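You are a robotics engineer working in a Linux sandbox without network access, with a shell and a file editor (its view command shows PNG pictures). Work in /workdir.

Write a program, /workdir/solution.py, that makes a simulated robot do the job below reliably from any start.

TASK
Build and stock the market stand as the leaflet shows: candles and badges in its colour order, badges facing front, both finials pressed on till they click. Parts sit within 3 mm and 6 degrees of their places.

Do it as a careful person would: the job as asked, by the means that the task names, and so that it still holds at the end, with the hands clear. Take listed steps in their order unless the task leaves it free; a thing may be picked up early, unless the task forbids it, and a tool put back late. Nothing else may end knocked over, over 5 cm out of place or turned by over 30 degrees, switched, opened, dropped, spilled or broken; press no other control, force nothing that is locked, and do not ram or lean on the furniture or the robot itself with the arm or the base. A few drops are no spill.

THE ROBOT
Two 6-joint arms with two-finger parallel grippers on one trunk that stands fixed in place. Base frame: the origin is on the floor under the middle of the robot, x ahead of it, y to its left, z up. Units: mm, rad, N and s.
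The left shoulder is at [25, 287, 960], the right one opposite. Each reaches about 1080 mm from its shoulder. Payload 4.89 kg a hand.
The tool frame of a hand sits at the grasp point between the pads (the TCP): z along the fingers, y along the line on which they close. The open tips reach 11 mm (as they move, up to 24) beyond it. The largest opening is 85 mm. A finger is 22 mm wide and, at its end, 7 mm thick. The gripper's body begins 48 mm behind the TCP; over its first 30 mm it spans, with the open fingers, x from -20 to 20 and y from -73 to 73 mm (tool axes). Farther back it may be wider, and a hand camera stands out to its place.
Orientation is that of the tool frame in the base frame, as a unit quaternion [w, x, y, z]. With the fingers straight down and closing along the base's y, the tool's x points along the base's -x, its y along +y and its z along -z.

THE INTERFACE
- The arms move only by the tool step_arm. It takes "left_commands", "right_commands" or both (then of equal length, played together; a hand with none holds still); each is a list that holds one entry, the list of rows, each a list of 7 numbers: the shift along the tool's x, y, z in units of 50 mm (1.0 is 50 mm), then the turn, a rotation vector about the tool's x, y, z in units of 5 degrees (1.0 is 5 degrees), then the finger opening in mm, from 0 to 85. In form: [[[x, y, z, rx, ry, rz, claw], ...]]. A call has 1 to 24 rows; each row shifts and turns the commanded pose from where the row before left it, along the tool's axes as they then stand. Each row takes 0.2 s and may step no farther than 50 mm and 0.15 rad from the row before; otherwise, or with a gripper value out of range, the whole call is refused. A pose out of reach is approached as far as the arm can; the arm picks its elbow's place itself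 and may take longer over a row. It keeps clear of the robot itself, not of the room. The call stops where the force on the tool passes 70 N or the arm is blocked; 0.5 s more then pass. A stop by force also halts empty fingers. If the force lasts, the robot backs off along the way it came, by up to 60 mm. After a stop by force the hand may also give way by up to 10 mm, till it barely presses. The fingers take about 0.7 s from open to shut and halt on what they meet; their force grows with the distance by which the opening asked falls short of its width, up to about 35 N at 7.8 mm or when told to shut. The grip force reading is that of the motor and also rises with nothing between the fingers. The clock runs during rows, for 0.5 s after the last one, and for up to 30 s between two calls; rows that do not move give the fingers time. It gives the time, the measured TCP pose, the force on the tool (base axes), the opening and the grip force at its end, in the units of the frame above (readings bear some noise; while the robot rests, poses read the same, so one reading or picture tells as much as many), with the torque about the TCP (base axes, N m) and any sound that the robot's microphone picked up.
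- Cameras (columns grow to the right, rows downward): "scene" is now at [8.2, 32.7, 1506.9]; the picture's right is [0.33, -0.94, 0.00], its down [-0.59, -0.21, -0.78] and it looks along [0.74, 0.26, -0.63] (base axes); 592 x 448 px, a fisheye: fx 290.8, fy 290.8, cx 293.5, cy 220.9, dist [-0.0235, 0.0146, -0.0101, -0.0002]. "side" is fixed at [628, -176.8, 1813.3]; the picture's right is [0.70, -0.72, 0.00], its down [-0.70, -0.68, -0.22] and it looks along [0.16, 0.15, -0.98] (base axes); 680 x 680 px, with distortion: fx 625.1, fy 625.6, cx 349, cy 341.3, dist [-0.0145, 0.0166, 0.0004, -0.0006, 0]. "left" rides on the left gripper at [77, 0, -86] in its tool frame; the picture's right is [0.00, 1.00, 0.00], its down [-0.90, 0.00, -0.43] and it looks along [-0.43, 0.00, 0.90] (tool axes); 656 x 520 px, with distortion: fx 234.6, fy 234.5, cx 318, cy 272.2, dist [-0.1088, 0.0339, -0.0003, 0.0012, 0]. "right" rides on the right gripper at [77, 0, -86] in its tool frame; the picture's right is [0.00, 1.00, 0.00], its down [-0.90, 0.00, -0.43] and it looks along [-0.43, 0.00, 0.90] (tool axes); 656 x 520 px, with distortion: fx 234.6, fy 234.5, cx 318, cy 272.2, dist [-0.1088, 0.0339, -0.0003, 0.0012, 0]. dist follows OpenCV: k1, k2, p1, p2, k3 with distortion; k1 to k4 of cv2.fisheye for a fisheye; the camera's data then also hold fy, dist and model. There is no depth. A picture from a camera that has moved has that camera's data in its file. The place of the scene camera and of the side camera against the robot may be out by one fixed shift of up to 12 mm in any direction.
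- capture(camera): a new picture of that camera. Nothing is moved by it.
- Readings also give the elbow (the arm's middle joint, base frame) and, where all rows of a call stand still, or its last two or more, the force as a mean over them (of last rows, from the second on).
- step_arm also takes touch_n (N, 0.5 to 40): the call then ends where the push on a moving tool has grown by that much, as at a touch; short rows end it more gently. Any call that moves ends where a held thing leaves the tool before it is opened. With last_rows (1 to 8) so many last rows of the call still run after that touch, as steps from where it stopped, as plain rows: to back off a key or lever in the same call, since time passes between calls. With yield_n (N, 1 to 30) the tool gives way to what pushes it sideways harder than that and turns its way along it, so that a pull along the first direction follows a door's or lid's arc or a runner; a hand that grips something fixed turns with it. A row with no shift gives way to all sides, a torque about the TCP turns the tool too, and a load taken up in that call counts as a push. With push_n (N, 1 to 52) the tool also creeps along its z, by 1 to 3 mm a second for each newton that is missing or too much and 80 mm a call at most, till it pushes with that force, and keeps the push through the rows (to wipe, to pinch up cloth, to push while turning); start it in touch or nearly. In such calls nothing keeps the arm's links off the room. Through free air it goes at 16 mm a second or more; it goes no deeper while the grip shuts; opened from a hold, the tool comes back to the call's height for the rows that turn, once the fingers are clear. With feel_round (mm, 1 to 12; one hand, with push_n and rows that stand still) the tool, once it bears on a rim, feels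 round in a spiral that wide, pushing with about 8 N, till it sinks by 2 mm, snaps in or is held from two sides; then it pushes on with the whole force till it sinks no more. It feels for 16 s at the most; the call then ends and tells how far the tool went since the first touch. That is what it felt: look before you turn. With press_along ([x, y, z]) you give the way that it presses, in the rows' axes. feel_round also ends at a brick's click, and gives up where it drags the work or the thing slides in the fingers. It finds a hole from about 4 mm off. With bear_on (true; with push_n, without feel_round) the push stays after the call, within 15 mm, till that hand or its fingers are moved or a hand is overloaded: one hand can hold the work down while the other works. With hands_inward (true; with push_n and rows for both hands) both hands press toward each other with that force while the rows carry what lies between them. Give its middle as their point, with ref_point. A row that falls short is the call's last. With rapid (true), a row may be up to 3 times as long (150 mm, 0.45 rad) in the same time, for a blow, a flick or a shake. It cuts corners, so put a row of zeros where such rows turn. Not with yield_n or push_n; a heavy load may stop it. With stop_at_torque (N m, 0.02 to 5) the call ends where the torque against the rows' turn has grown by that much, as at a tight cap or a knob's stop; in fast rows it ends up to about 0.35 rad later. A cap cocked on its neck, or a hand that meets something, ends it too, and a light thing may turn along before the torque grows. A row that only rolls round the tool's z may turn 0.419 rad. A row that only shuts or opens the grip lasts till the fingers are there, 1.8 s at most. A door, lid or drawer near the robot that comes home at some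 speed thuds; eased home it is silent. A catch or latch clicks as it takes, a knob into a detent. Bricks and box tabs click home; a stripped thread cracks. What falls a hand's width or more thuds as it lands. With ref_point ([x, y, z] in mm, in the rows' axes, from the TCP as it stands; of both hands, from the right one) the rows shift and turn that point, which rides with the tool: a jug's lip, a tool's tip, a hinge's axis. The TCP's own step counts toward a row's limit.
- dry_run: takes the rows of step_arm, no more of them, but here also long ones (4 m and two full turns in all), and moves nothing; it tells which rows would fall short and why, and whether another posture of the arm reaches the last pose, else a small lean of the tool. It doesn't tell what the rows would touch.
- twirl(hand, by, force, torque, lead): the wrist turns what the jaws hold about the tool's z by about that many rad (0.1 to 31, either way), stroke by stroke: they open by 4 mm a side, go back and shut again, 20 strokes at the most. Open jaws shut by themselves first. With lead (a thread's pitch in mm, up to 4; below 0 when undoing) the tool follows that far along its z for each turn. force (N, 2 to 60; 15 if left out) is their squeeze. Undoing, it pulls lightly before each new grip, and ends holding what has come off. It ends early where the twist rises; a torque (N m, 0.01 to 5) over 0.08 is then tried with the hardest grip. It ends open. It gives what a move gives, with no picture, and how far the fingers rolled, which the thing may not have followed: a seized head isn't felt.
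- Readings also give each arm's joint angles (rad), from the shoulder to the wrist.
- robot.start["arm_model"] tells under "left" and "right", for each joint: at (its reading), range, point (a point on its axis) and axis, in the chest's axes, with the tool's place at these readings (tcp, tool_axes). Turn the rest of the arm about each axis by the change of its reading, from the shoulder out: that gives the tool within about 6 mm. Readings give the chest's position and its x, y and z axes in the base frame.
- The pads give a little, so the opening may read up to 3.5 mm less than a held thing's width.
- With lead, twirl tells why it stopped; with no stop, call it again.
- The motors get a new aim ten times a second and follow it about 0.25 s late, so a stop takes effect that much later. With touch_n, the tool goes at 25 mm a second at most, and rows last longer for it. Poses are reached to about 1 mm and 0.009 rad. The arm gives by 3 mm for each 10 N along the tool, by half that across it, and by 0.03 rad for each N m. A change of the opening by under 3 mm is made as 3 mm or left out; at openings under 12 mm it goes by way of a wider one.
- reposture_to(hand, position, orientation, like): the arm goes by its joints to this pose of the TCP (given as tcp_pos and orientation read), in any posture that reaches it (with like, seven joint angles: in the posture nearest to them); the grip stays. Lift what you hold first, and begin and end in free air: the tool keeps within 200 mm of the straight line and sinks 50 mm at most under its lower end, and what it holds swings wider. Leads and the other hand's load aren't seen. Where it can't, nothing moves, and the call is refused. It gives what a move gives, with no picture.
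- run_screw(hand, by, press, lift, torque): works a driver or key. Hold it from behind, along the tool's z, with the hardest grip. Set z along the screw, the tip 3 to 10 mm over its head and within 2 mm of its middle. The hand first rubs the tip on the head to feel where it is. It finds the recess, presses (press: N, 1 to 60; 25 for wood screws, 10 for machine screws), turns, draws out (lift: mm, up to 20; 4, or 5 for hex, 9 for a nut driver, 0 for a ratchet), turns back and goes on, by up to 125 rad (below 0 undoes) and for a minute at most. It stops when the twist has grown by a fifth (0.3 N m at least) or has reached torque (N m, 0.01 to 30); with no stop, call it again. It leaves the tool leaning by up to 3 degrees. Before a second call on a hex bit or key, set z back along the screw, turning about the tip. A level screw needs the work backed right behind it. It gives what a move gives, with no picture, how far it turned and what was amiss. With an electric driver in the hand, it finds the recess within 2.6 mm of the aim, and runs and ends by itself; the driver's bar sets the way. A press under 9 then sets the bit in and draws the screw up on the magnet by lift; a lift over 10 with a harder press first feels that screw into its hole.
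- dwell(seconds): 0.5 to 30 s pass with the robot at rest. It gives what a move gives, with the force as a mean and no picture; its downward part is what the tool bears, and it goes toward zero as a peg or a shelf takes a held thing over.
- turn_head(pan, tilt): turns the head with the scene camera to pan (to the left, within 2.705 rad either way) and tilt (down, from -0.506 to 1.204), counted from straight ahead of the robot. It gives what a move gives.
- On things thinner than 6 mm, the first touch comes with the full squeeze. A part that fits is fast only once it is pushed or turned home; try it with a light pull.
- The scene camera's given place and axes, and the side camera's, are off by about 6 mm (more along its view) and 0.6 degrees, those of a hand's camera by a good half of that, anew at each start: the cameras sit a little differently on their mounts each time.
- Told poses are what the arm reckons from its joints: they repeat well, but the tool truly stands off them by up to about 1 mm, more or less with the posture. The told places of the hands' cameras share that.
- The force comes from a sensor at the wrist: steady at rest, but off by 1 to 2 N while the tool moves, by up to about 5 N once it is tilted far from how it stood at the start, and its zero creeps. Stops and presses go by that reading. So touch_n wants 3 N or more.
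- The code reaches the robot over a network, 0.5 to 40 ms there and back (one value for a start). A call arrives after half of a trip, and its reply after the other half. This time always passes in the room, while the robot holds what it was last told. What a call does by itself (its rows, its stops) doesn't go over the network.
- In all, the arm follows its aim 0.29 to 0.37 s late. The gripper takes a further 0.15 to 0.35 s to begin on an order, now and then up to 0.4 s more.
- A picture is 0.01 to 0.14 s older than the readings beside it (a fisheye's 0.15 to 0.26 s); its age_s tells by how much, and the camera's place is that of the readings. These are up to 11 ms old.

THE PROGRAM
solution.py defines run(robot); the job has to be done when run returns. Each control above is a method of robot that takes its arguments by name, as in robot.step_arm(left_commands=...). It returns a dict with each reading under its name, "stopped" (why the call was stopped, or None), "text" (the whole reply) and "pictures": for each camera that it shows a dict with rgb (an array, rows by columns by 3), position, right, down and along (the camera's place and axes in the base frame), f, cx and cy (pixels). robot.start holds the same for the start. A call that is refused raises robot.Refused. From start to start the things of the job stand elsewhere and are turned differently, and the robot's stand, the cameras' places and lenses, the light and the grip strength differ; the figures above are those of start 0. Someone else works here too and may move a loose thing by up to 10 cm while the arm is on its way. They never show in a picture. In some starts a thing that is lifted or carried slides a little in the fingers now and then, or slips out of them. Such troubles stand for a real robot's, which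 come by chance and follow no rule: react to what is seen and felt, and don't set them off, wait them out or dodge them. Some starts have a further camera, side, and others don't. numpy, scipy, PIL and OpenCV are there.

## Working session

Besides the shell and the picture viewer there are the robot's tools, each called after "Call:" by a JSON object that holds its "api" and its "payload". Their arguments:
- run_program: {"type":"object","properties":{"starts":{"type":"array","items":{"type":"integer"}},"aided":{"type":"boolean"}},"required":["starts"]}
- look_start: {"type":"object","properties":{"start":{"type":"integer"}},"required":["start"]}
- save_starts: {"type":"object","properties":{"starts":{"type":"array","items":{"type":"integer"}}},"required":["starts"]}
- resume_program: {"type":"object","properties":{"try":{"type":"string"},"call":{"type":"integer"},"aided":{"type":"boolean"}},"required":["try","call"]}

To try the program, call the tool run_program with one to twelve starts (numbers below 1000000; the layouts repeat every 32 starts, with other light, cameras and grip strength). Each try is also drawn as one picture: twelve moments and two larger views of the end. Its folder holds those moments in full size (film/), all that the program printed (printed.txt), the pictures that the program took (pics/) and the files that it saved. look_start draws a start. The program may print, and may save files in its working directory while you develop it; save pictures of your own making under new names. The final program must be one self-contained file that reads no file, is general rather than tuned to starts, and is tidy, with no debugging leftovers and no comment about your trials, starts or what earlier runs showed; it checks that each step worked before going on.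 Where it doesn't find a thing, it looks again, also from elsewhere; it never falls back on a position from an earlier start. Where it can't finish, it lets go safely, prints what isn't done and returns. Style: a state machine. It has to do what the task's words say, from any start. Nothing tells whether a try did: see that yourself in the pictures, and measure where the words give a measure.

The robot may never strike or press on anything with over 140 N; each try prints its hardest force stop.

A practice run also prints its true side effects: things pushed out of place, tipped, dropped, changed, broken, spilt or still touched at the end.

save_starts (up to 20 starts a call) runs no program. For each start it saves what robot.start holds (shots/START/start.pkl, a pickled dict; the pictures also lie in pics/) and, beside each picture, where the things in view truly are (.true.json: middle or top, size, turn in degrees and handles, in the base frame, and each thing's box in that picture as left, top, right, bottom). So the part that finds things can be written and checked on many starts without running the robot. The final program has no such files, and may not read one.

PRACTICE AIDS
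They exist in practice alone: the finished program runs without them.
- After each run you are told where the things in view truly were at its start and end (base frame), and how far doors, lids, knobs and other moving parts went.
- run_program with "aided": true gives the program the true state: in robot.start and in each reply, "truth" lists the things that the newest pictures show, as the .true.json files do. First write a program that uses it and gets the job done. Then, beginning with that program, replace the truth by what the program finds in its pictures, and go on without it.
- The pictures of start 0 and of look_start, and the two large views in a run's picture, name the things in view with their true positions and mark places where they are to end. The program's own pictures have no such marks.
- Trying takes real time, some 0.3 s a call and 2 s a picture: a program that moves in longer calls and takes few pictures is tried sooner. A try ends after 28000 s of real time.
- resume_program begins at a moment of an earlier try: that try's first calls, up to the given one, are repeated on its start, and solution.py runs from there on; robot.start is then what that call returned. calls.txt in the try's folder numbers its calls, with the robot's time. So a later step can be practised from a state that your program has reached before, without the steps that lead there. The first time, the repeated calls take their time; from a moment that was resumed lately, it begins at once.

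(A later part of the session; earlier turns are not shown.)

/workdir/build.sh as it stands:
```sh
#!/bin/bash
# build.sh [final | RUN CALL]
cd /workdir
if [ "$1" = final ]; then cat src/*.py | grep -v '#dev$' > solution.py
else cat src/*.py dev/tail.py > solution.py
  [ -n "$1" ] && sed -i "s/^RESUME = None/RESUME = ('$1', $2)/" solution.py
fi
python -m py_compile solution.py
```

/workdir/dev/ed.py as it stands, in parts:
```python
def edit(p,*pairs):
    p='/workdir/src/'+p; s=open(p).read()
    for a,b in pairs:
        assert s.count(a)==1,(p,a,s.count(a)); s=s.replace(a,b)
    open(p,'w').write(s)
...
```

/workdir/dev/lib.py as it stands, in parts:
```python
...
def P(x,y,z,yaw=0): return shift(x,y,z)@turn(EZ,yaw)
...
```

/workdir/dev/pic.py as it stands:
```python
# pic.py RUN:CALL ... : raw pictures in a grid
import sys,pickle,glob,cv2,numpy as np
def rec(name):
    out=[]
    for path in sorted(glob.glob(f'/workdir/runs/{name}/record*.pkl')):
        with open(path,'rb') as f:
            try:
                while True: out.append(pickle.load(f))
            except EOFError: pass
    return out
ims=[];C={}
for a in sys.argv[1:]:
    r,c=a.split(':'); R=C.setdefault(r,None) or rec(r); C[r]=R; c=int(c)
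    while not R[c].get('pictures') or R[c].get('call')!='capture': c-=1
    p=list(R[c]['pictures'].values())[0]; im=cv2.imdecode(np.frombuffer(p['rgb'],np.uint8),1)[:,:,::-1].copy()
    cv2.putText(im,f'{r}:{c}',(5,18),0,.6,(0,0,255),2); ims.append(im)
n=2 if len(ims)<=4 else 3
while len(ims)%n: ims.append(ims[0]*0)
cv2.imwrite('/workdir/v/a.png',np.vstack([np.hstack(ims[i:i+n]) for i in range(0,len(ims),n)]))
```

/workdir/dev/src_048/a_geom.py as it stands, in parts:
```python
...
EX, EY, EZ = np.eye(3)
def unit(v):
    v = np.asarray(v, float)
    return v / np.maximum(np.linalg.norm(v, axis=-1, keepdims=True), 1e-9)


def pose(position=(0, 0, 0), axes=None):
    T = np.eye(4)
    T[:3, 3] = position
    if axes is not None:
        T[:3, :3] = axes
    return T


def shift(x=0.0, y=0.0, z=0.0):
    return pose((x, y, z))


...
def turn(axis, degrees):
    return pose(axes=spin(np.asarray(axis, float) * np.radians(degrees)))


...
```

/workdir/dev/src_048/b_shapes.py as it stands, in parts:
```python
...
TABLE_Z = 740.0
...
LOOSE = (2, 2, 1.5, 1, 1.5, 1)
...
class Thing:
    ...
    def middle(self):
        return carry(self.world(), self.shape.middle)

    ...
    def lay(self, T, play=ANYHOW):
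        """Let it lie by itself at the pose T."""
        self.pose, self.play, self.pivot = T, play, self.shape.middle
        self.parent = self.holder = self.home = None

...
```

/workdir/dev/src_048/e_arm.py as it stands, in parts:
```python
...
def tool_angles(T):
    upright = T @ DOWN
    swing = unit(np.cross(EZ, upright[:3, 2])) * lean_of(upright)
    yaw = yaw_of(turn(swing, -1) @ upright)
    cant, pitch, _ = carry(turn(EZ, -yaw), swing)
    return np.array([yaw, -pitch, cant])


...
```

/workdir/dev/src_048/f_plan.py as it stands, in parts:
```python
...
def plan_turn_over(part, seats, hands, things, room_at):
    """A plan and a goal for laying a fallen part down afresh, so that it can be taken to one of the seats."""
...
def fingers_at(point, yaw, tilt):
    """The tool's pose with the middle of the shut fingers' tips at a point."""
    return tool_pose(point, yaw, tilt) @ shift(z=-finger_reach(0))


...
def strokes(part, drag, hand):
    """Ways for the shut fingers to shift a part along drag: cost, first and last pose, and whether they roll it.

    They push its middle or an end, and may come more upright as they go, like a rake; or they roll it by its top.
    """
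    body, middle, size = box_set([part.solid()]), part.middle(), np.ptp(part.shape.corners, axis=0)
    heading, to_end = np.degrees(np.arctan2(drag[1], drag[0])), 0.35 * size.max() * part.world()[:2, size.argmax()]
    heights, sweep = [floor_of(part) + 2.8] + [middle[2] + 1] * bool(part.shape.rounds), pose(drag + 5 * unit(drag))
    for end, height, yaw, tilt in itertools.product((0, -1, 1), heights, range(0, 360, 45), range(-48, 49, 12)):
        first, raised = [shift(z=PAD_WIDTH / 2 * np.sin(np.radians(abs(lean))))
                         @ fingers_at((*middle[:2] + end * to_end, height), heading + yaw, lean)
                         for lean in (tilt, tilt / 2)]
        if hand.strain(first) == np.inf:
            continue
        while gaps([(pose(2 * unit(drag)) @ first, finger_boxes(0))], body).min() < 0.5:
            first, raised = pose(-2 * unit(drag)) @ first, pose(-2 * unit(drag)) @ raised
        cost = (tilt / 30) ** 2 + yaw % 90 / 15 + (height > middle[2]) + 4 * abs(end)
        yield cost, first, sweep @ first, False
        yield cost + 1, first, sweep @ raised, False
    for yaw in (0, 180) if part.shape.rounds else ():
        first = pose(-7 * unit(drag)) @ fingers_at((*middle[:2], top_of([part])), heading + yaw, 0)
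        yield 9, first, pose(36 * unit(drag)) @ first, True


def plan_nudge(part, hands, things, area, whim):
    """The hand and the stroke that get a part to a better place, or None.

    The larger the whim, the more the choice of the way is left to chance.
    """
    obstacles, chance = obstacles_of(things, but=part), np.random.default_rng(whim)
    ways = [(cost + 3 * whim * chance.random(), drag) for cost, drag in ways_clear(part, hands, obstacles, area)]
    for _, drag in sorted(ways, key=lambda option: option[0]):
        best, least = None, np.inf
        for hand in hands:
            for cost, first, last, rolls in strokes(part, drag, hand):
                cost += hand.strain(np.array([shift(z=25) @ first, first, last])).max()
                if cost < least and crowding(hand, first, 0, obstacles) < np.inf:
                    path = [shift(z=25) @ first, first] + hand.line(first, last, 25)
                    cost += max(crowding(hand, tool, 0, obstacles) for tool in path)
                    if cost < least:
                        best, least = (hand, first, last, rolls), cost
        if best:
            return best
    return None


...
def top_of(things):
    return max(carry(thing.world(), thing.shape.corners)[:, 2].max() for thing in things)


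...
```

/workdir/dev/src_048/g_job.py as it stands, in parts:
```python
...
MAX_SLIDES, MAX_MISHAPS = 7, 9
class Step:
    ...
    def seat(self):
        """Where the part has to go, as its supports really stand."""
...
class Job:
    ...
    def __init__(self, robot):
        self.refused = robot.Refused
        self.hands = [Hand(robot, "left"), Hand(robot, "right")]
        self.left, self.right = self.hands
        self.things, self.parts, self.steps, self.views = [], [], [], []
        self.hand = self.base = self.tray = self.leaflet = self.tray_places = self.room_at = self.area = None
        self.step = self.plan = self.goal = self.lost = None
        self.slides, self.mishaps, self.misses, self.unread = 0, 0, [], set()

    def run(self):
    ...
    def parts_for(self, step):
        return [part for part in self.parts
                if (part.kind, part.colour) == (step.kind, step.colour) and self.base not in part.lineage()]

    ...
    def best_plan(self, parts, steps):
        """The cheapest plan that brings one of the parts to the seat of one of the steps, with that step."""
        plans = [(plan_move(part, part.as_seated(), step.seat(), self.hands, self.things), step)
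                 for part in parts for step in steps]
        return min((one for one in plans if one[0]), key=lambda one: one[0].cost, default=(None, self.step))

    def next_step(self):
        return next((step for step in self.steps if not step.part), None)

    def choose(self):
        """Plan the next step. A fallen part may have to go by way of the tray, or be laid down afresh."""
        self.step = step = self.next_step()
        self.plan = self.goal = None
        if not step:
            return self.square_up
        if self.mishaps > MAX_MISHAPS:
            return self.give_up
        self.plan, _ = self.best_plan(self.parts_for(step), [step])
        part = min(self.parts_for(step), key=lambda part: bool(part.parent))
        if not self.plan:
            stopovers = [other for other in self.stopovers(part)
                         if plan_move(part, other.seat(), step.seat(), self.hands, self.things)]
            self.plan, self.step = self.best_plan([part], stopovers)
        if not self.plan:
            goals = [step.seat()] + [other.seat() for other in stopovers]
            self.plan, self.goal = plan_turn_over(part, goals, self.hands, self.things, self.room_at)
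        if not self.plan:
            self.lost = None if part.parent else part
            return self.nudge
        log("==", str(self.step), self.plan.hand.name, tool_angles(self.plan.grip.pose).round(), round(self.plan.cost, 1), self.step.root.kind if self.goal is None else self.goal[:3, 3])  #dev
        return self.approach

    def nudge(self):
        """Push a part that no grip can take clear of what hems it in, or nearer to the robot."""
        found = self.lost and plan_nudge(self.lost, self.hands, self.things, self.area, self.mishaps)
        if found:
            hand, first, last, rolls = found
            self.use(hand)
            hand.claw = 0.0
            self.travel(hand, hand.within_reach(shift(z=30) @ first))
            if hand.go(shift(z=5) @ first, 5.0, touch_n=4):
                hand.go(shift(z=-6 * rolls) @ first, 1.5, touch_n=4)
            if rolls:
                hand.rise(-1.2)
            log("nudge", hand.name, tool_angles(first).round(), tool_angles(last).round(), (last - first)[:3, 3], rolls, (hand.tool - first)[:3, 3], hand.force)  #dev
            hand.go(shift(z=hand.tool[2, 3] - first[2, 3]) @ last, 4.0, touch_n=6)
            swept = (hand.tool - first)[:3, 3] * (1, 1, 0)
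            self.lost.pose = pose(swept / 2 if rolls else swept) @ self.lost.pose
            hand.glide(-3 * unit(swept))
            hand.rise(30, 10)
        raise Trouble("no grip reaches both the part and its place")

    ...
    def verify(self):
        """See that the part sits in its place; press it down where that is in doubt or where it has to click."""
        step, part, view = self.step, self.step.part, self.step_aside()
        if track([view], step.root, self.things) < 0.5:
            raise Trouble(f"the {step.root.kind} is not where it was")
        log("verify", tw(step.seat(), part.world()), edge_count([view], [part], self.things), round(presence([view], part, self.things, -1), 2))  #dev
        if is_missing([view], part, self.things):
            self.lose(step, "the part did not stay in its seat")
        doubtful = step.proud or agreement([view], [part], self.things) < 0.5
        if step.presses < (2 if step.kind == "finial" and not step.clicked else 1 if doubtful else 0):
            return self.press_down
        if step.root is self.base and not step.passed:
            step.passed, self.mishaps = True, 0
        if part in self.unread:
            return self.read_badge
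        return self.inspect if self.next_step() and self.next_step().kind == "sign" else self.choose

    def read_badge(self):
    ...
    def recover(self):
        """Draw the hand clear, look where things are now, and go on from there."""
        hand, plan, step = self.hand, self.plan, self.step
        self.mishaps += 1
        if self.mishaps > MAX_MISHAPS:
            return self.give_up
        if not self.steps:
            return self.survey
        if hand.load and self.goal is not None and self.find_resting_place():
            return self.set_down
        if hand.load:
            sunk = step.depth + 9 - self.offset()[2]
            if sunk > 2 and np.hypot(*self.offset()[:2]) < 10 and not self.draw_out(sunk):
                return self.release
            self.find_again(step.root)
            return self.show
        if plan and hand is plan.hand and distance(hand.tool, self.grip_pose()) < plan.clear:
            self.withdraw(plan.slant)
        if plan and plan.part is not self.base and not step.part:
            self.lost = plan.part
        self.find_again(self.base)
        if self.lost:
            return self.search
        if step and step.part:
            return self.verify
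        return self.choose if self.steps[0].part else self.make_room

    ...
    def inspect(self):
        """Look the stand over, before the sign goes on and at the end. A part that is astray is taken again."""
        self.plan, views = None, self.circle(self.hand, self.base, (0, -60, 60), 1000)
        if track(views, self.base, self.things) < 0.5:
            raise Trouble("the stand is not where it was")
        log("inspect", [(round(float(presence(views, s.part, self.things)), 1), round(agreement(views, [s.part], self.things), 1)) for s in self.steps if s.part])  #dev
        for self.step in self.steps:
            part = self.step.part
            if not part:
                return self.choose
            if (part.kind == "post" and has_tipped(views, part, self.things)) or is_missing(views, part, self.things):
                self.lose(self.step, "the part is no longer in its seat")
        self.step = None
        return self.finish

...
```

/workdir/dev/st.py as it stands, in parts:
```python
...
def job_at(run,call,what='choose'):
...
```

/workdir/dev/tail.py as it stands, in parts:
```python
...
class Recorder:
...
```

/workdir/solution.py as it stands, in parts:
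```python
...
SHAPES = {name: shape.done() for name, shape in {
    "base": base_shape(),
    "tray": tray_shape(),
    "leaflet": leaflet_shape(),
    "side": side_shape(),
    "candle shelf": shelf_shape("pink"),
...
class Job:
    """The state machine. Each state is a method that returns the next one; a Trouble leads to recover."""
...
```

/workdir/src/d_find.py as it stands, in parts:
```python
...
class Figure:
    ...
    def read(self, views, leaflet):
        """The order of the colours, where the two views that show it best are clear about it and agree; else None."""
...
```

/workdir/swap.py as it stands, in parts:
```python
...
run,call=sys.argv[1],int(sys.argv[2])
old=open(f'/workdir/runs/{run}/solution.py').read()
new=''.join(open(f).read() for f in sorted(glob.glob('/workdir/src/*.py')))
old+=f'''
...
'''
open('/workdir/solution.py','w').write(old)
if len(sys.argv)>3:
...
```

View /workdir/v/a.png

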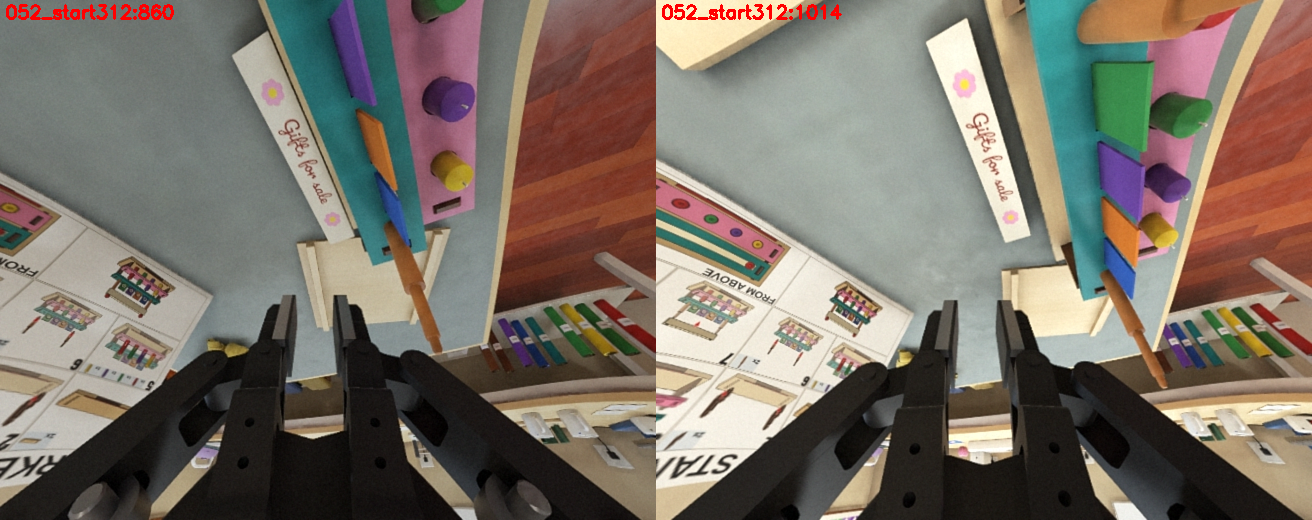

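```bash
cd /workdir && rm -rf dev/src_052 && cp -r src dev/src_052 && python - <<'E'
exec(open('/workdir/dev/ed.py').read())
edit('f_plan.py',
('''cost, first and last pose, and whether they roll it.

    They push its middle or an end, and may come more upright as they go, like a rake; or they roll it by its top.
''','''cost, first and last pose, and whether on its top.

    They push its middle or an end, and may come more upright as they go, like a rake. Or they bear on its top,
    to roll a round part or to draw a flat one along.
'''),
('''    for yaw in (0, 180) if part.shape.rounds else ():
        first = pose(-7 * unit(drag)) @ fingers_at((*middle[:2], top_of([part])), heading + yaw, 0)
        yield 9, first, pose(36 * unit(drag)) @ first, True
''','''    for yaw in (0, 180):
        on_top = fingers_at((*middle[:2], top_of([part])), heading + yaw, 0)
        if part.shape.rounds:
            yield 9, pose(-7 * unit(drag)) @ on_top, pose(29 * unit(drag)) @ on_top, True
        elif top_of([part]) < TABLE_Z + size.min() + 1:
            yield 9, on_top, sweep @ on_top, True
'''),
('''last, rolls in strokes''','''last, on_top in strokes'''),
('''(hand, first, last, rolls), cost''','''(hand, first, last, on_top), cost'''))
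edit('g_job.py',
('hand, first, last, rolls = found','hand, first, last, on_top = found'),
('shift(z=-6 * rolls)','shift(z=-6 * on_top)'),
('            if rolls:\n','            if on_top:\n'),
('[:3, 3], rolls, (hand.tool','[:3, 3], on_top, (hand.tool'),
('@ last, 4.0, touch_n=6)\n','@ last, 4.0, touch_n=12 if on_top else 6)\n            log("nudged", hand.stopped, hand.force, (hand.tool - first)[:3, 3])  #dev\n'),
('swept / 2 if rolls else swept','swept / 2 if on_top and self.lost.shape.rounds else swept'))
E
cat > /tmp/a.py <<'E'
exec(open('/workdir/dev/st.py').read())
J,p=job_at('049_start312',800,'seek')
step=J.next_step()
for x,y in ((787,127),(800,82),(830,100),(850,100),(870,100)):
    p.lay(P(x,y,748,-90)@turn(EX,90)@pose(-p.shape.middle),LOOSE); t=time.time()
    pl,goal=plan_turn_over(p,[step.seat()],J.hands,J.things,J.room_at)
    print(x,y,'turn over',pl and (pl.hand.name,round(pl.cost,1),goal[:3,3]),round(time.time()-t))
    if not pl:
        f=plan_nudge(p,J.hands,J.things,J.area,2)
        print('  nudge',f and (f[0].name,tool_angles(f[1]).round(),(f[2]-f[1])[:3,3],f[3]),round(time.time()-t))
E
python /tmp/a.py
```

```text
787 127 turn over None 2
  nudge ('left', array([ 23., -24.,   0.]), array([ 22.6, -54.5,   0. ]), False) 28
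800 82 turn over None 3
  nudge ('left', array([180.,  -0.,   0.]), array([41.,  0.,  0.]), True) 9
830 100 turn over ('right', np.float64(3.7), array([ 651. , -475.6,  852. ])) 6
850 100 turn over ('right', np.float64(3.4), array([ 651. , -475.6,  852. ])) 7
870 100 turn over ('right', np.float64(3.5), array([ 651. , -475.6,  852. ])) 7
```

```bash
cd /workdir && ./build.sh; python dev/fake.py | tail -1; python swap.py 049_start312 786
```

```text
The stand is built and stocked.
```

Call:
{"api": "resume_program", "payload": {"try": "049_start312", "call": 786}}

```text
start 312: the program ran to its end; ended at 2999 s after 776 calls; force stops 0; side effects: none; picture: runs/053_start312/film.png
truly, at the start (base frame, mm): stall stand base middle [752.0, 62.0, 750.0], turned 167.0 degrees; stepped side middle [900.0, -240.0, 794.0], turned -90.0 degrees; stepped side middle [900.0, -295.0, 794.0], turned -90.0 degrees; badge shelf middle [780.0, 358.0, 762.0], turned -18.0 degrees; candle shelf middle [807.0, 444.0, 762.0], turned -18.0 degrees; badge card middle [707.0, -176.0, 772.0], turned -90.0 degrees; badge card middle [707.0, -292.0, 772.0], turned -90.0 degrees; badge card middle [707.0, -118.0, 772.0], turned -90.0 degrees; badge card middle [707.0, -234.0, 772.0], turned -90.0 degrees; stall candle middle [775.0, -234.0, 786.0], turned -90.0 degrees; stall candle middle [775.0, -118.0, 786.0], turned -90.0 degrees; stall candle middle [775.0, -292.0, 786.0], turned -90.0 degrees; stall candle middle [775.0, -176.0, 786.0], turned -90.0 degrees; sign post middle [945.0, -115.0, 809.0], turned -90.0 degrees; sign post middle [945.0, -175.0, 809.0], turned -90.0 degrees; stall sign middle [757.0, 287.0, 774.0], turned -18.0 degrees
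truly, at the end (base frame, mm): stall stand base middle [680.0, 78.0, 750.0], turned -88.0 degrees; stepped side middle [685.0, -47.0, 798.0], turned -88.0 degrees; stepped side middle [677.0, 203.0, 798.0], turned -88.0 degrees; badge shelf middle [711.0, 80.0, 838.0], turned -88.0 degrees; candle shelf middle [651.0, 78.0, 802.0], turned -88.0 degrees; badge card middle [705.0, 146.0, 863.0], turned -88.0 degrees; badge card middle [706.0, 102.0, 863.0], turned -88.0 degrees; badge card middle [708.0, 57.0, 863.0], turned -88.0 degrees; badge card middle [709.0, 14.0, 863.0], turned -88.0 degrees; stall candle middle [647.0, 159.0, 802.0], turned -70.0 degrees; stall candle middle [649.0, 105.0, 802.0], turned -60.0 degrees; stall candle middle [651.0, 51.0, 802.0], turned -55.0 degrees; stall candle middle [654.0, -3.0, 802.0], turned -73.0 degrees; sign post middle [708.0, 174.0, 896.0], turned -78.0 degrees; sign post middle [686.0, -134.0, 747.0], turned -14.0 degrees; stall sign middle [706.0, 71.0, 919.0], turned 89.0 degrees
The leaflet shows the badges blue, orange, purple, green and the candles yellow, purple, green, red.
brown side: the side is not where it was
purple badge: dev drop
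purple badge: it is upside down and has to be turned over
amber post: the part slipped out of the fingers
cream sign: dev drop
cream sign: no grip reaches both the part and its place
cream sign: no grip reaches both the part and its place
cream sign: no grip reaches both the part and its place
cream sign: the base is not where it was
cream sign: the base is not where it was
cream sign: the base is not where it was
red finial: the part did not stay in its seat
red finial: the part did not stay in its seat
red finial: the part did not stay in its seat
red finial: the part does not sit right
red finial: the part does not sit right
red finial: the part slipped out of the fingers
Not done: red finial, red finial
{'calls': 1562, 't': 2999.2, 'pics': 359} 2320 827
```

```bash
cd /workdir && cp dev/final_048.py solution.py; grep -v '^\. .*seek' runs/053_start312/log.txt | sed -n '/SWAPPED/,$p' | grep -v "print" | cut -c1-200 | head -120
```

```text
[785 1243s p170] SWAPPED
[786 1243s p171] again base [694.7  76.1 740. ] -90.9 [ 0.6 -0.7  0.   0.   0.   0.1] 1 0.69
. [786 1243s p171] state search
[797 1286s p174] search [ 735.   114.6 1008.4] 0.76 (54, 154)
[836 1363s p184] found [770.3 113.2 833. ] [-0.3 -0.9  0.4] [-0.8  0.  -0.6]
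. [836 1363s p184] state choose
. [836 1363s p184] state nudge
[842 1407s p184] nudge left [-158.   24.   -0.] [-158.   12.    0.] [ 25.  -73.   -0.6] False [ 0.7 -0.  -0.1] [-0.6 -2.   1.9]
[843 1411s p184] nudged None [-0.2 -0.6  1.1] [ 24.2 -73.   -0.4]
[844 1412s p184] > heard: thud
[845 1413s p184] TROUBLE nudge no grip reaches both the part and its place
. [845 1413s p184] state recover
[853 1429s p187] again base [680.3  77.9 740. ] -88.2 [ -1.5 -14.5   0.   -0.   -0.    2.7] 3 0.91
. [853 1429s p187] state search
[863 1460s p190] search [786.1  39.1 823.5] 0.99 (80, 452)
[877 1494s p193] found [774.9  89.4 748.1] [ 1.  -0.   0.1] [ 0.1 -0.  -1. ]
. [877 1494s p193] state choose
. [877 1494s p193] state nudge
[883 1538s p193] nudge left [180.  12.  -0.] [180.  12.  -0.] [ 0. 65.  0.] False [0.  0.2 0.8] [ 0.  -0.9  1.6]
[884 1542s p193] nudged None [-0.5 -3.1  1.7] [-0.2 64.6  0.2]
[886 1544s p193] TROUBLE nudge no grip reaches both the part and its place
. [886 1544s p193] state recover
[889 1551s p194] again base [679.9  78.  740. ] -87.9 [-0.1 -0.4  0.  -0.   0.   0.3] 1 0.97
. [889 1551s p194] state search
[896 1560s p197] search [775.1 150.4 747.2] 0.99 (381, 476)
[907 1587s p200] found [774.7 148.6 747.9] [ 1. -0.  0.] [ 0. -0. -1.]
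. [907 1587s p200] state choose
. [907 1587s p200] state nudge
[913 1619s p200] nudge left [-135.   12.    0.] [-135.   12.    0.] [ 46. -46.   0.] False [0.3 0.2 4.2] [-1.3 -0.8  5.4]
[914 1623s p200] nudged None [-0.7 -1.4  1.5] [ 46.1 -45.4   4.2]
[916 1625s p200] TROUBLE nudge no grip reaches both the part and its place
. [916 1625s p200] state recover
[919 1631s p201] again base [679.7  77.6 740. ] -88.3 [ 0.5 -0.2  0.  -0.   0.  -0.4] 1 0.95
. [919 1631s p201] state search
[926 1641s p204] search [812.   98.3 750.7] 0.99 (159, 513)
[937 1668s p207] found [800.4 141.2 747.7] [ 1.  -0.2  0. ] [ 0. -0. -1.]
. [937 1668s p207] state choose
[937 1668s p207] == cream sign left [140.   0. -90.] 4.9 [ 675.6 -451.   852. ]
. [937 1668s p207] state approach
. [940 1693s p208] spot [ 0.7 -1.  -0.1 -0.2 -0.1  0.1] 1.0 (148, 148) 1.0
. [940 1693s p208] state descend
. [943 1701s p209] spot [-0.4  0.2 -0.3 -0.8 -0.  -0.1] 1.0 (96, 96) 0.92
. [945 1703s p209] at grip [ 0.1  0.  -0.4] None [ 0.9 -3.1  1.4]
. [945 1703s p209] state grasp
[946 1704s p209] grasp 36.0 [-1.8  0.3  4. ] [ 0.1  0.3 -0.2]
. [946 1704s p209] state lift
. [948 1706s p209] draw 18.4 [ 0.1 -0.5 -1.7]
. [948 1706s p209] state set_down
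. [956 1726s p209] state search
[969 1744s p212] search [ 662.5 -459.2  851.4] 0.96 (361, 368)
. [969 1744s p212] state choose
[969 1744s p212] == cream sign right [ 0. 34.  0.] 2.9 base
. [969 1744s p212] state approach
[974 1756s p213] spot [ 2.1 -0.2  1.9  0.  -0.3  0.1] 0.93 (70, 75) 0.93
. [974 1756s p213] state descend
. [977 1762s p214] spot [-0.9 -0.1 -0.8  0.1  0.2 -0.1] 0.75 (105, 140) 0.96
. [979 1764s p214] at grip [ 0.9 -0.9 -0.5] None [-1.1  3.3  1.2]
. [979 1764s p214] state grasp
[980 1766s p214] grasp 15.9 [0.  0.  0.3] [1.  0.6 0. ]
. [980 1766s p214] state lift
. [981 1768s p214] draw 17.5 [-0.7  0.  -1.8]
. [981 1768s p214] state show
[991 1784s p216] show [ 0.2 -0.  -0.1 -0.1 -0.4 -0. ] [(52, 83), (126, 144)] [ 0.1  0.  -0.4]
. [991 1784s p216] state replan
. [991 1784s p216] state bring
[994 1789s p217] sight part [-0.   0.   0.1  0.  -0.1  0. ] (53, 82) root [-0.4  1.   0.3] 0.2
[994 1789s p217] TROUBLE bring the base is not where it was
. [994 1789s p217] state recover
[1003 1804s p220] again base [681.1  77.7 740. ] -88.3 [ 0.3  0.4  0.   0.  -0.  -0.3] 3 0.91
. [1003 1804s p220] state show
[1011 1831s p222] show [-0.   0.1 -0.2 -0.   0.1  0. ] [(51, 82), (134, 149)] [ 0.2 -0.   0.1]
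. [1011 1831s p222] state replan
. [1011 1831s p222] state bring
[1014 1836s p223] sight part [-0.  -0.   0.1 -0.  -0.1 -0. ] (42, 81) root [0. 0. 0.] 0.1
[1014 1836s p223] TROUBLE bring the base is not where it was
. [1014 1836s p223] state recover
[1023 1850s p226] again base [681.1  77.8 740. ] -88.2 [-0.1  0.  -0.   0.   0.   0. ] 3 0.85
. [1023 1850s p226] state show
[1031 1877s p228] show [ 0.2 -0.1 -0.2 -0.1  0.1 -0. ] [(55, 83), (126, 143)] [ 0.8 -0.  -0.3]
. [1031 1877s p228] state replan
. [1031 1877s p228] state bring
[1034 1882s p229] sight part [ 0.1 -0.1  0.  -0.1 -0.  -0. ] (59, 84) root [-0.2  0.2  0.1] 0.4
[1034 1882s p229] TROUBLE bring the base is not where it was
. [1034 1882s p229] state recover
[1042 1895s p232] again base [681.1  78.  740. ] -88.3 [-0.  -0.1 -0.  -0.  -0.  -0.1] 3 0.88
. [1042 1895s p232] state show
[1050 1913s p234] show [-0.1  0.  -0.   0.   0.   0. ] [(51, 83), (129, 147)] [ 0.4  0.1 -0.3]
. [1050 1913s p234] state replan
. [1050 1913s p234] state bring
[1053 1918s p235] sight part [ 0.7 -0.  -2.4  0.1  0.2 -0.1] (76, 91) root [ 0.3 -0.1  0.1] 0.7
. [1053 1918s p235] state gauge
[1055 1925s p235] sink 8 [-0.6  4.5 39.1]  [-0.4 -0.8  2.7]
[1056 1925s p236] sight part [ 2.7  0.5  0.1  0.8 -4.2 -0. ] (83, 102) root [ 0.  -0.1 -0.1] 0.76
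. [1056 1925s p236] state insert
. [1061 1932s p236] sink 9 [ 0.7 -0.3 41.1]  [-1.1 -0.8  0.1]
[1062 1933s p236] sink 9 [ 1.2 -0.5 33.7]  [-0.8 -0.2  3.1]
[1065 1936s p236] sink 9 [ 0.4 -0.3 33.3]  [-0.9 -0.5  2.7]
. [1068 1940s p236] sink 9 [-0.   0.7 32.3]  [-0.5 -0.5  0.2]
[1069 1943s p236] sink 9 [ 0.3  0.2 -3. ]  [-0.3 -0.7  3.4]
. [1069 1943s p236] state settle
. [1069 1943s p236] state release
. [1071 1946s p236] state verify
[1073 1947s p237] verify [ 0.1  0.6 -0.3 -0.7  0.4 -0.4] (71, 110) 0.98
. [1073 1947s p237] state choose
[1073 1947s p237] == red finial right [ 0. 16.  0.] 1.8 base
. [1073 1947s p237] state approach
. [1076 1954s p238] spot [ 0.5 -0.4 -0.   0.  -0.   0.1] 1.0 (38, 38) 1.0
. [1076 1954s p238] state descend
. [1079 1957s p239] spot [ 0.4  0.2  0.1 -0.   0.   0. ] 1.0 (44, 44) 1.0
. [1081 1959s p239] at grip [0.8 0.  0.3] None [-0.6  1.8  0.6]
. [1081 1959s p239] state grasp
[1082 1960s p239] grasp 19.2 [-0.2  0.2  0.1] [ 0.7 -0.   0.5]
. [1082 1960s p239] state lift
. [1083 1962s p239] draw 17.8 [-0.1 -0.1 -1.3]
. [1083 1962s p239] state bring
[1086 1967s p240] sight part [-1.   0.1  0.8  0.   0.5  0. ] (29, 29) root [-0.6  0.2  0. ] 0.78
. [1086 1967s p240] state gauge
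[1088 1969s p241] sight part [ 0.  0. -0.  0. -0.  0.] (29, 29) root [0.4 0.3 0. ] 0.78
. [1088 1969s p241] state insert
. [1091 1973s p241] sink 9 [0.1 0.3 4.3]  [-0.1  0.4  0. ]
```

```bash
cd /workdir && python dev/pic.py 053_start312:836 053_start312:848 053_start312:889 053_start312:919 053_start312:1042 053_start312:1073; grep -v '^\. ' runs/053_start312/log.txt | sed -n '/^\[1088/,$p' | grep "TROUBLE\|heard\|found\|on top\|==" | cut -c1-160 | head -50
```

```text
[1094 1978s p241] > heard: thud, thud
[1098 1981s p242] TROUBLE verify the part did not stay in its seat
[1124 2050s p251] found [573.9 396.2 749.1] [ 1.  -0.2 -0.1] [-0.1 -0.2 -1. ]
[1124 2050s p251] == red finial right [ 0. 16.  0.] 1.7 base
[1147 2097s p255] > heard: thud
[1150 2100s p256] TROUBLE verify the part did not stay in its seat
[1179 2174s p265] found [714.5 242.9 749.6] [-0.9  0.5  0. ] [-0.1 -0.  -1. ]
[1179 2174s p265] == red finial left [ 0. 50.  0.] 1.8 base
[1211 2239s p271] > heard: thud, thud
[1215 2242s p272] TROUBLE verify the part did not stay in its seat
[1241 2310s p281] found [779.8 438.5 755.5] [-0.8 -0.6  0.1] [ 0.6 -0.8 -0.2]
[1241 2310s p281] == red finial left [180. -50.  -0.] 1.2 base
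[1270 2368s p287] > heard: thud, thud
[1279 2383s p289] on top left [-15.  -0.   0.] [-0.4  0.8 -4.5] [ 0.5 -1.8  1.1]
[1281 2386s p289] TROUBLE press_down the part does not sit right
[1307 2450s p298] found [830.3 291.3 755.6] [-0.9  0.4  0.1] [0.4 0.9 0.1]
[1307 2450s p298] == red finial left [180. -50.  -0.] 1.3 base
[1336 2513s p304] > heard: thud
[1345 2529s p306] on top left [-15.  -0.   0.] [-0.1 -0.4 -4.4] [ 0.7 -1.   0.8]
[1347 2531s p306] TROUBLE press_down the part does not sit right
[1374 2596s p315] found [731.5 284.5 754.4] [-0.2 -0.8 -0.6] [ 0.9 -0.3  0.2]
[1374 2596s p315] == red finial right [  0. 114.   0.] 4.5 [ 731.6 -384.9  750. ]
[1405 2682s p321] == red finial right [ 0. 50.  0.] 2.7 base
[1450 2763s p332] found [839.9  -1.2 750.3] [ 0.4 -0.9  0. ] [0.9 0.4 0.2]
[1450 2763s p332] == red finial right [180. -50.  -0.] 3.3 base
[1461 2797s p334] > heard: thud | stopped in row 8 (right hand): the held thing left the tool; the commanded pose is now the measured one
[1461 2797s p334] TROUBLE show the part slipped out of the fingers
[1491 2864s p343] found [824.2 -26.4 749.7] [ 0.4 -0.9 -0. ] [-0.6 -0.3  0.7]
[1491 2864s p343] == red finial right [ 0. 50.  0.] 3.0 base
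[1525 2938s p351] == red finial right [ 0. 46.  0.] 2.9 base
```

View /workdir/v/a.png

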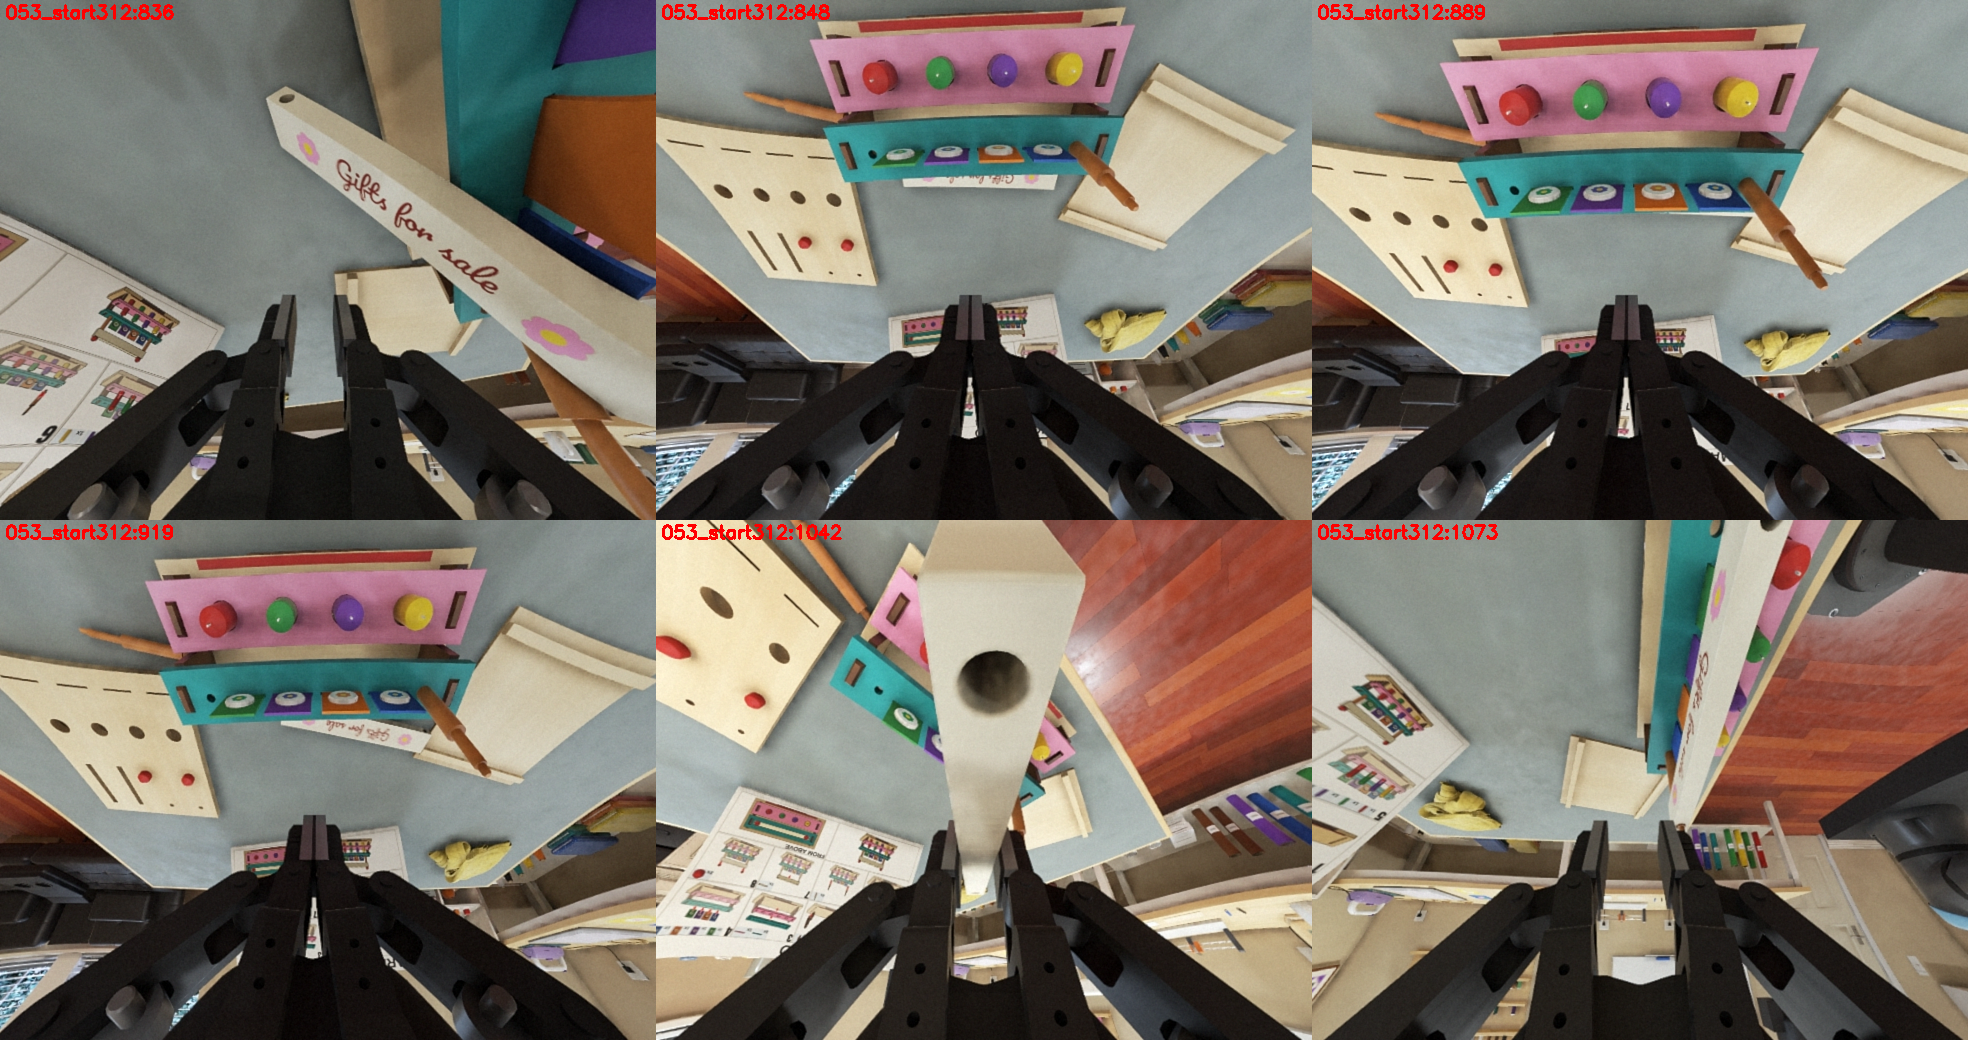

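```bash
cd /workdir && python - <<'E'
exec(open('/workdir/dev/ed.py').read())
edit('g_job.py',
('''        self.slides, self.mishaps, self.misses, self.unread = 0, 0, [], set()
''','''        self.slides, self.mishaps, self.misses, self.unread, self.inspected = 0, 0, [], set(), False
'''),
('''        if part in self.unread:
            return self.read_badge
        return self.inspect if self.next_step() and self.next_step().kind == "sign" else self.choose
''','''        return self.read_badge if part in self.unread else self.choose
'''),
('''        self.plan, _ = self.best_plan(self.parts_for(step), [step])
''','''        self.plan, _ = self.best_plan(self.parts_for(step), [step])
        if self.plan and step.kind == "sign" and not self.inspected:
            return self.inspect
'''),
('''        self.mishaps += 1
        if self.mishaps > MAX_MISHAPS:
''','''        self.mishaps, self.inspected = self.mishaps + 1, False
        if self.mishaps > MAX_MISHAPS:
'''),
('''        for self.step in self.steps:
            part = self.step.part
''','''        self.inspected = True
        for self.step in self.steps:
            part = self.step.part
'''))
E
./build.sh; python dev/fake.py > /tmp/f.txt; grep -c "inspect \[" /tmp/f.txt; tail -1 /tmp/f.txt; head -3 runs/052_start312/calls.txt | cut -c1-100; tail -2 runs/052_start312/calls.txt | cut -c1-100; tail -30 runs/052_start312/solution.py | cut -c1-160
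```

```text
2
The stand is built and stocked.
1 1.7 s step_arm
2 3.5 s step_arm
3 6.9 s step_arm
1032 1992.8 s step_arm
1033 1993.6 s step_arm
    t0 = time.time()
    r = Recorder(robot, load_record(RESUME[0]), RESUME[1]) if RESUME else Recorder(robot)
    try:
        J = (DropJob if DROPS else Job)(r); J.run()
    except Exception: log(traceback.format_exc()); print(traceback.format_exc()[-400:])
    print(CLOCK, round(time.time() - t0), round(time.process_time()))

RESUME = ('049_start312', 786)
NEW_SOURCE = '"""Build and stock the market stand as its leaflet shows.\n\nThe hand cameras find the base, the tray, the parts and the leaflet by fitting their 
_dump = Recorder.dump
def _swap(s, x):
    _dump(s, x)
    if CLOCK['calls'] + 1 == RESUME[1] and s.i:
        import gc
        G = globals(); olds = {v: k for k, v in G.items() if isinstance(v, type) and v.__module__ == G['__name__'] and k not in ('Recorder', 'Trouble')}
        objs = [o for o in gc.get_objects() if type(o) in olds]; keep = G['run']
        exec(compile(NEW_SOURCE, 'new', 'exec'), G); G['run'] = keep
        for o in objs:
            o.__class__ = G[olds[type(o)].replace('DropJob', 'Job')]
            if isinstance(o, Thing): o.shape = SHAPES[o.kind]
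        Job.unread = set()
        log('SWAPPED')
Recorder.dump = _swap

_run = run
def run(robot):
    global RESUME
    T = {('049_start312', 786): 1242.8, ('049_start314', 568): 875.1, ('049_start318', 637): 907.7}
    RESUME = min(T, key=lambda p: abs(T[p] - robot.start['t']))
    _run(robot)
```

```bash
cd /workdir && cat > dev/swap2.py <<'E'
import glob,ast
def new_source(run): return ast.literal_eval(next(l for l in open(f'/workdir/runs/{run}/solution.py') if l.startswith('NEW_SOURCE'))[13:])
new=''.join(open(f).read() for f in sorted(glob.glob('/workdir/src/*.py')))
C={}
for run,call in (('052_start312',889),('053_start312',956)):
    t=float(next(l for l in open(f'/workdir/runs/{run}/calls.txt') if l.split()[0]==str(call)).split()[1])
    C[t]=(run,call,{786:new_source(run),call:new})
open('/workdir/solution.py','w').write(open('/workdir/runs/049_start312/solution.py').read()+f'''
CASES = {C!r}
_dump = Recorder.dump
def _swap(s, x):
    _dump(s, x)
    if CLOCK['calls'] + 1 in SWAPS and s.i:
        import gc
        G = globals(); olds = {{v: k for k, v in G.items() if isinstance(v, type) and v.__module__ == G['__name__'] and k not in ('Recorder', 'Trouble')}}
        objs = [o for o in gc.get_objects() if type(o) in olds]; keep = G['run']
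        exec(compile(SWAPS[CLOCK['calls'] + 1], 'new', 'exec'), G); G['run'] = keep
        for o in objs:
            o.__class__ = G[olds[type(o)].replace('DropJob', 'Job')]
            if isinstance(o, Thing): o.shape = SHAPES[o.kind]
        Job.inspected = False
        log('SWAPPED')
Recorder.dump = _swap
_run = run
def run(robot):
    global RESUME, SWAPS
    *RESUME, SWAPS = CASES[min(CASES, key=lambda t: abs(t - robot.start['t']))]
    _run(robot)
''')
print(list(C))
E
python dev/swap2.py; python -m py_compile solution.py
```

```text
[1580.4, 1725.5]
```

Call:
{"api": "resume_program", "payload": {"try": "052_start312", "call": 889}}

```text
start 312: the program ran to its end; ended at 1943 s after 111 calls; force stops 0; side effects: none; picture: runs/054_start312/film.png
truly, at the start (base frame, mm): stall stand base middle [752.0, 62.0, 750.0], turned 167.0 degrees; stepped side middle [900.0, -240.0, 794.0], turned -90.0 degrees; stepped side middle [900.0, -295.0, 794.0], turned -90.0 degrees; badge shelf middle [780.0, 358.0, 762.0], turned -18.0 degrees; candle shelf middle [807.0, 444.0, 762.0], turned -18.0 degrees; badge card middle [707.0, -176.0, 772.0], turned -90.0 degrees; badge card middle [707.0, -292.0, 772.0], turned -90.0 degrees; badge card middle [707.0, -118.0, 772.0], turned -90.0 degrees; badge card middle [707.0, -234.0, 772.0], turned -90.0 degrees; stall candle middle [775.0, -234.0, 786.0], turned -90.0 degrees; stall candle middle [775.0, -118.0, 786.0], turned -90.0 degrees; stall candle middle [775.0, -292.0, 786.0], turned -90.0 degrees; stall candle middle [775.0, -176.0, 786.0], turned -90.0 degrees; sign post middle [945.0, -115.0, 809.0], turned -90.0 degrees; sign post middle [945.0, -175.0, 809.0], turned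 -90.0 degrees; stall sign middle [757.0, 287.0, 774.0], turned -18.0 degrees
truly, at the end (base frame, mm): stall stand base middle [695.0, 77.0, 750.0], turned -91.0 degrees; stepped side middle [693.0, -48.0, 798.0], turned -91.0 degrees; stepped side middle [698.0, 202.0, 798.0], turned -91.0 degrees; badge shelf middle [726.0, 77.0, 838.0], turned -91.0 degrees; candle shelf middle [665.0, 77.0, 802.0], turned -91.0 degrees; badge card middle [723.0, 142.0, 863.0], turned -91.0 degrees; badge card middle [722.0, 99.0, 863.0], turned -91.0 degrees; badge card middle [721.0, 54.0, 863.0], turned -91.0 degrees; badge card middle [721.0, 10.0, 863.0], turned -91.0 degrees; stall candle middle [666.0, 158.0, 802.0], turned -76.0 degrees; stall candle middle [665.0, 104.0, 802.0], turned -61.0 degrees; stall candle middle [664.0, 50.0, 802.0], turned -61.0 degrees; stall candle middle [663.0, -4.0, 802.0], turned -76.0 degrees; sign post middle [727.0, 177.0, 896.0], turned -80.0 degrees; sign post middle [724.0, -24.0, 896.0], turned -169.0 degrees; stall sign middle [831.0, 107.0, 748.0], turned -101.0 degrees
The leaflet shows the badges blue, orange, purple, green and the candles yellow, purple, green, red.
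brown side: the side is not where it was
purple badge: dev drop
purple badge: it is upside down and has to be turned over
amber post: the part slipped out of the fingers
cream sign: dev drop
cream sign: no grip reaches both the part and its place
cream sign: no grip reaches both the part and its place
cream sign: no grip reaches both the part and its place
cream sign: no grip reaches both the part and its place
cream sign: no grip reaches both the part and its place
cream sign: no grip reaches both the part and its place
cream sign: no grip reaches both the part and its place
cream sign: no grip reaches both the part and its place
cream sign: no grip reaches both the part and its place
Not done: cream sign, red finial, red finial
{'calls': 1000, 't': 1943.4, 'pics': 221} 1172 899
```

```bash
cd /workdir; grep -v '^\. ' runs/054_start312/log.txt | sed -n '/^\[888.*SWAPPED/,$p' | grep -v "print\|again" | cut -c1-200 | head -60
```

```text
[888 1580s p195] SWAPPED
[889 1580s p196] search [802.4  82.7 743.5] 0.98 (411, 552)
[900 1625s p199] found [800.8  82.4 748.9] [-1.   0.1 -0. ] [ 0. -0. -1.]
[905 1664s p199] nudge left [ 90. -36.   0.] [ 90. -36.   0.] [  0. -17.   0.] False [-0.2 -0.6  0.1] [ 0.1 -3.2  1.8]
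[906 1665s p199] nudged None [ 0.4 -1.6  1.3] [  0.5 -16.6   0.2]
[908 1667s p199] TROUBLE nudge no grip reaches both the part and its place
[918 1683s p203] search [800.7  69.4 746.1] 0.99 (391, 490)
[929 1710s p206] found [800.1  70.9 748.2] [-1.   0.1 -0. ] [ 0. -0. -1.]
[935 1752s p206] nudge right [-67. -48.   0.] [-67. -48.   0.] [22.6 54.5  0. ] False [ 0.4  0.6 -0.1] [3.  0.9 1.9]
[936 1756s p206] nudged None [ 2.6 -0.3  2.4] [22.  53.8  0.1]
[938 1759s p206] TROUBLE nudge no grip reaches both the part and its place
[950 1783s p210] search [813.2 118.8 747.2] 0.99 (443, 444)
[950 1783s p210] TROUBLE nudge no grip reaches both the part and its place
[960 1827s p214] search [813.  118.7 747.9] 0.99 (412, 476)
[964 1844s p214] nudge left [ 45. -24.  -0.] [ 45. -24.  -0.] [ 12. -12.   0.] False [-0.3 -0.7  0.1] [ 0.  -2.6  2.9]
[965 1845s p214] nudged None [-0.1 -2.2  1.4] [ 11.9 -11.5  -0.3]
[967 1847s p214] TROUBLE nudge no grip reaches both the part and its place
[978 1863s p218] search [816.9 110.9 748.1] 0.99 (407, 488)
[989 1894s p221] found [817.1 110.8 748. ] [-1.   0.1 -0. ] [-0.  0.  1.]
[994 1932s p221] nudge left [ 45. -24.   0.] [ 45. -24.   0.] [ 29. -29.   0.] False [ 0.4 -0.3 -0. ] [ 0.3 -1.6  2. ]
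[995 1934s p221] nudged None [-1.1 -0.9  1.2] [ 29.2 -28.5  -0. ]
[997 1936s p221] TROUBLE nudge no grip reaches both the part and its place
```

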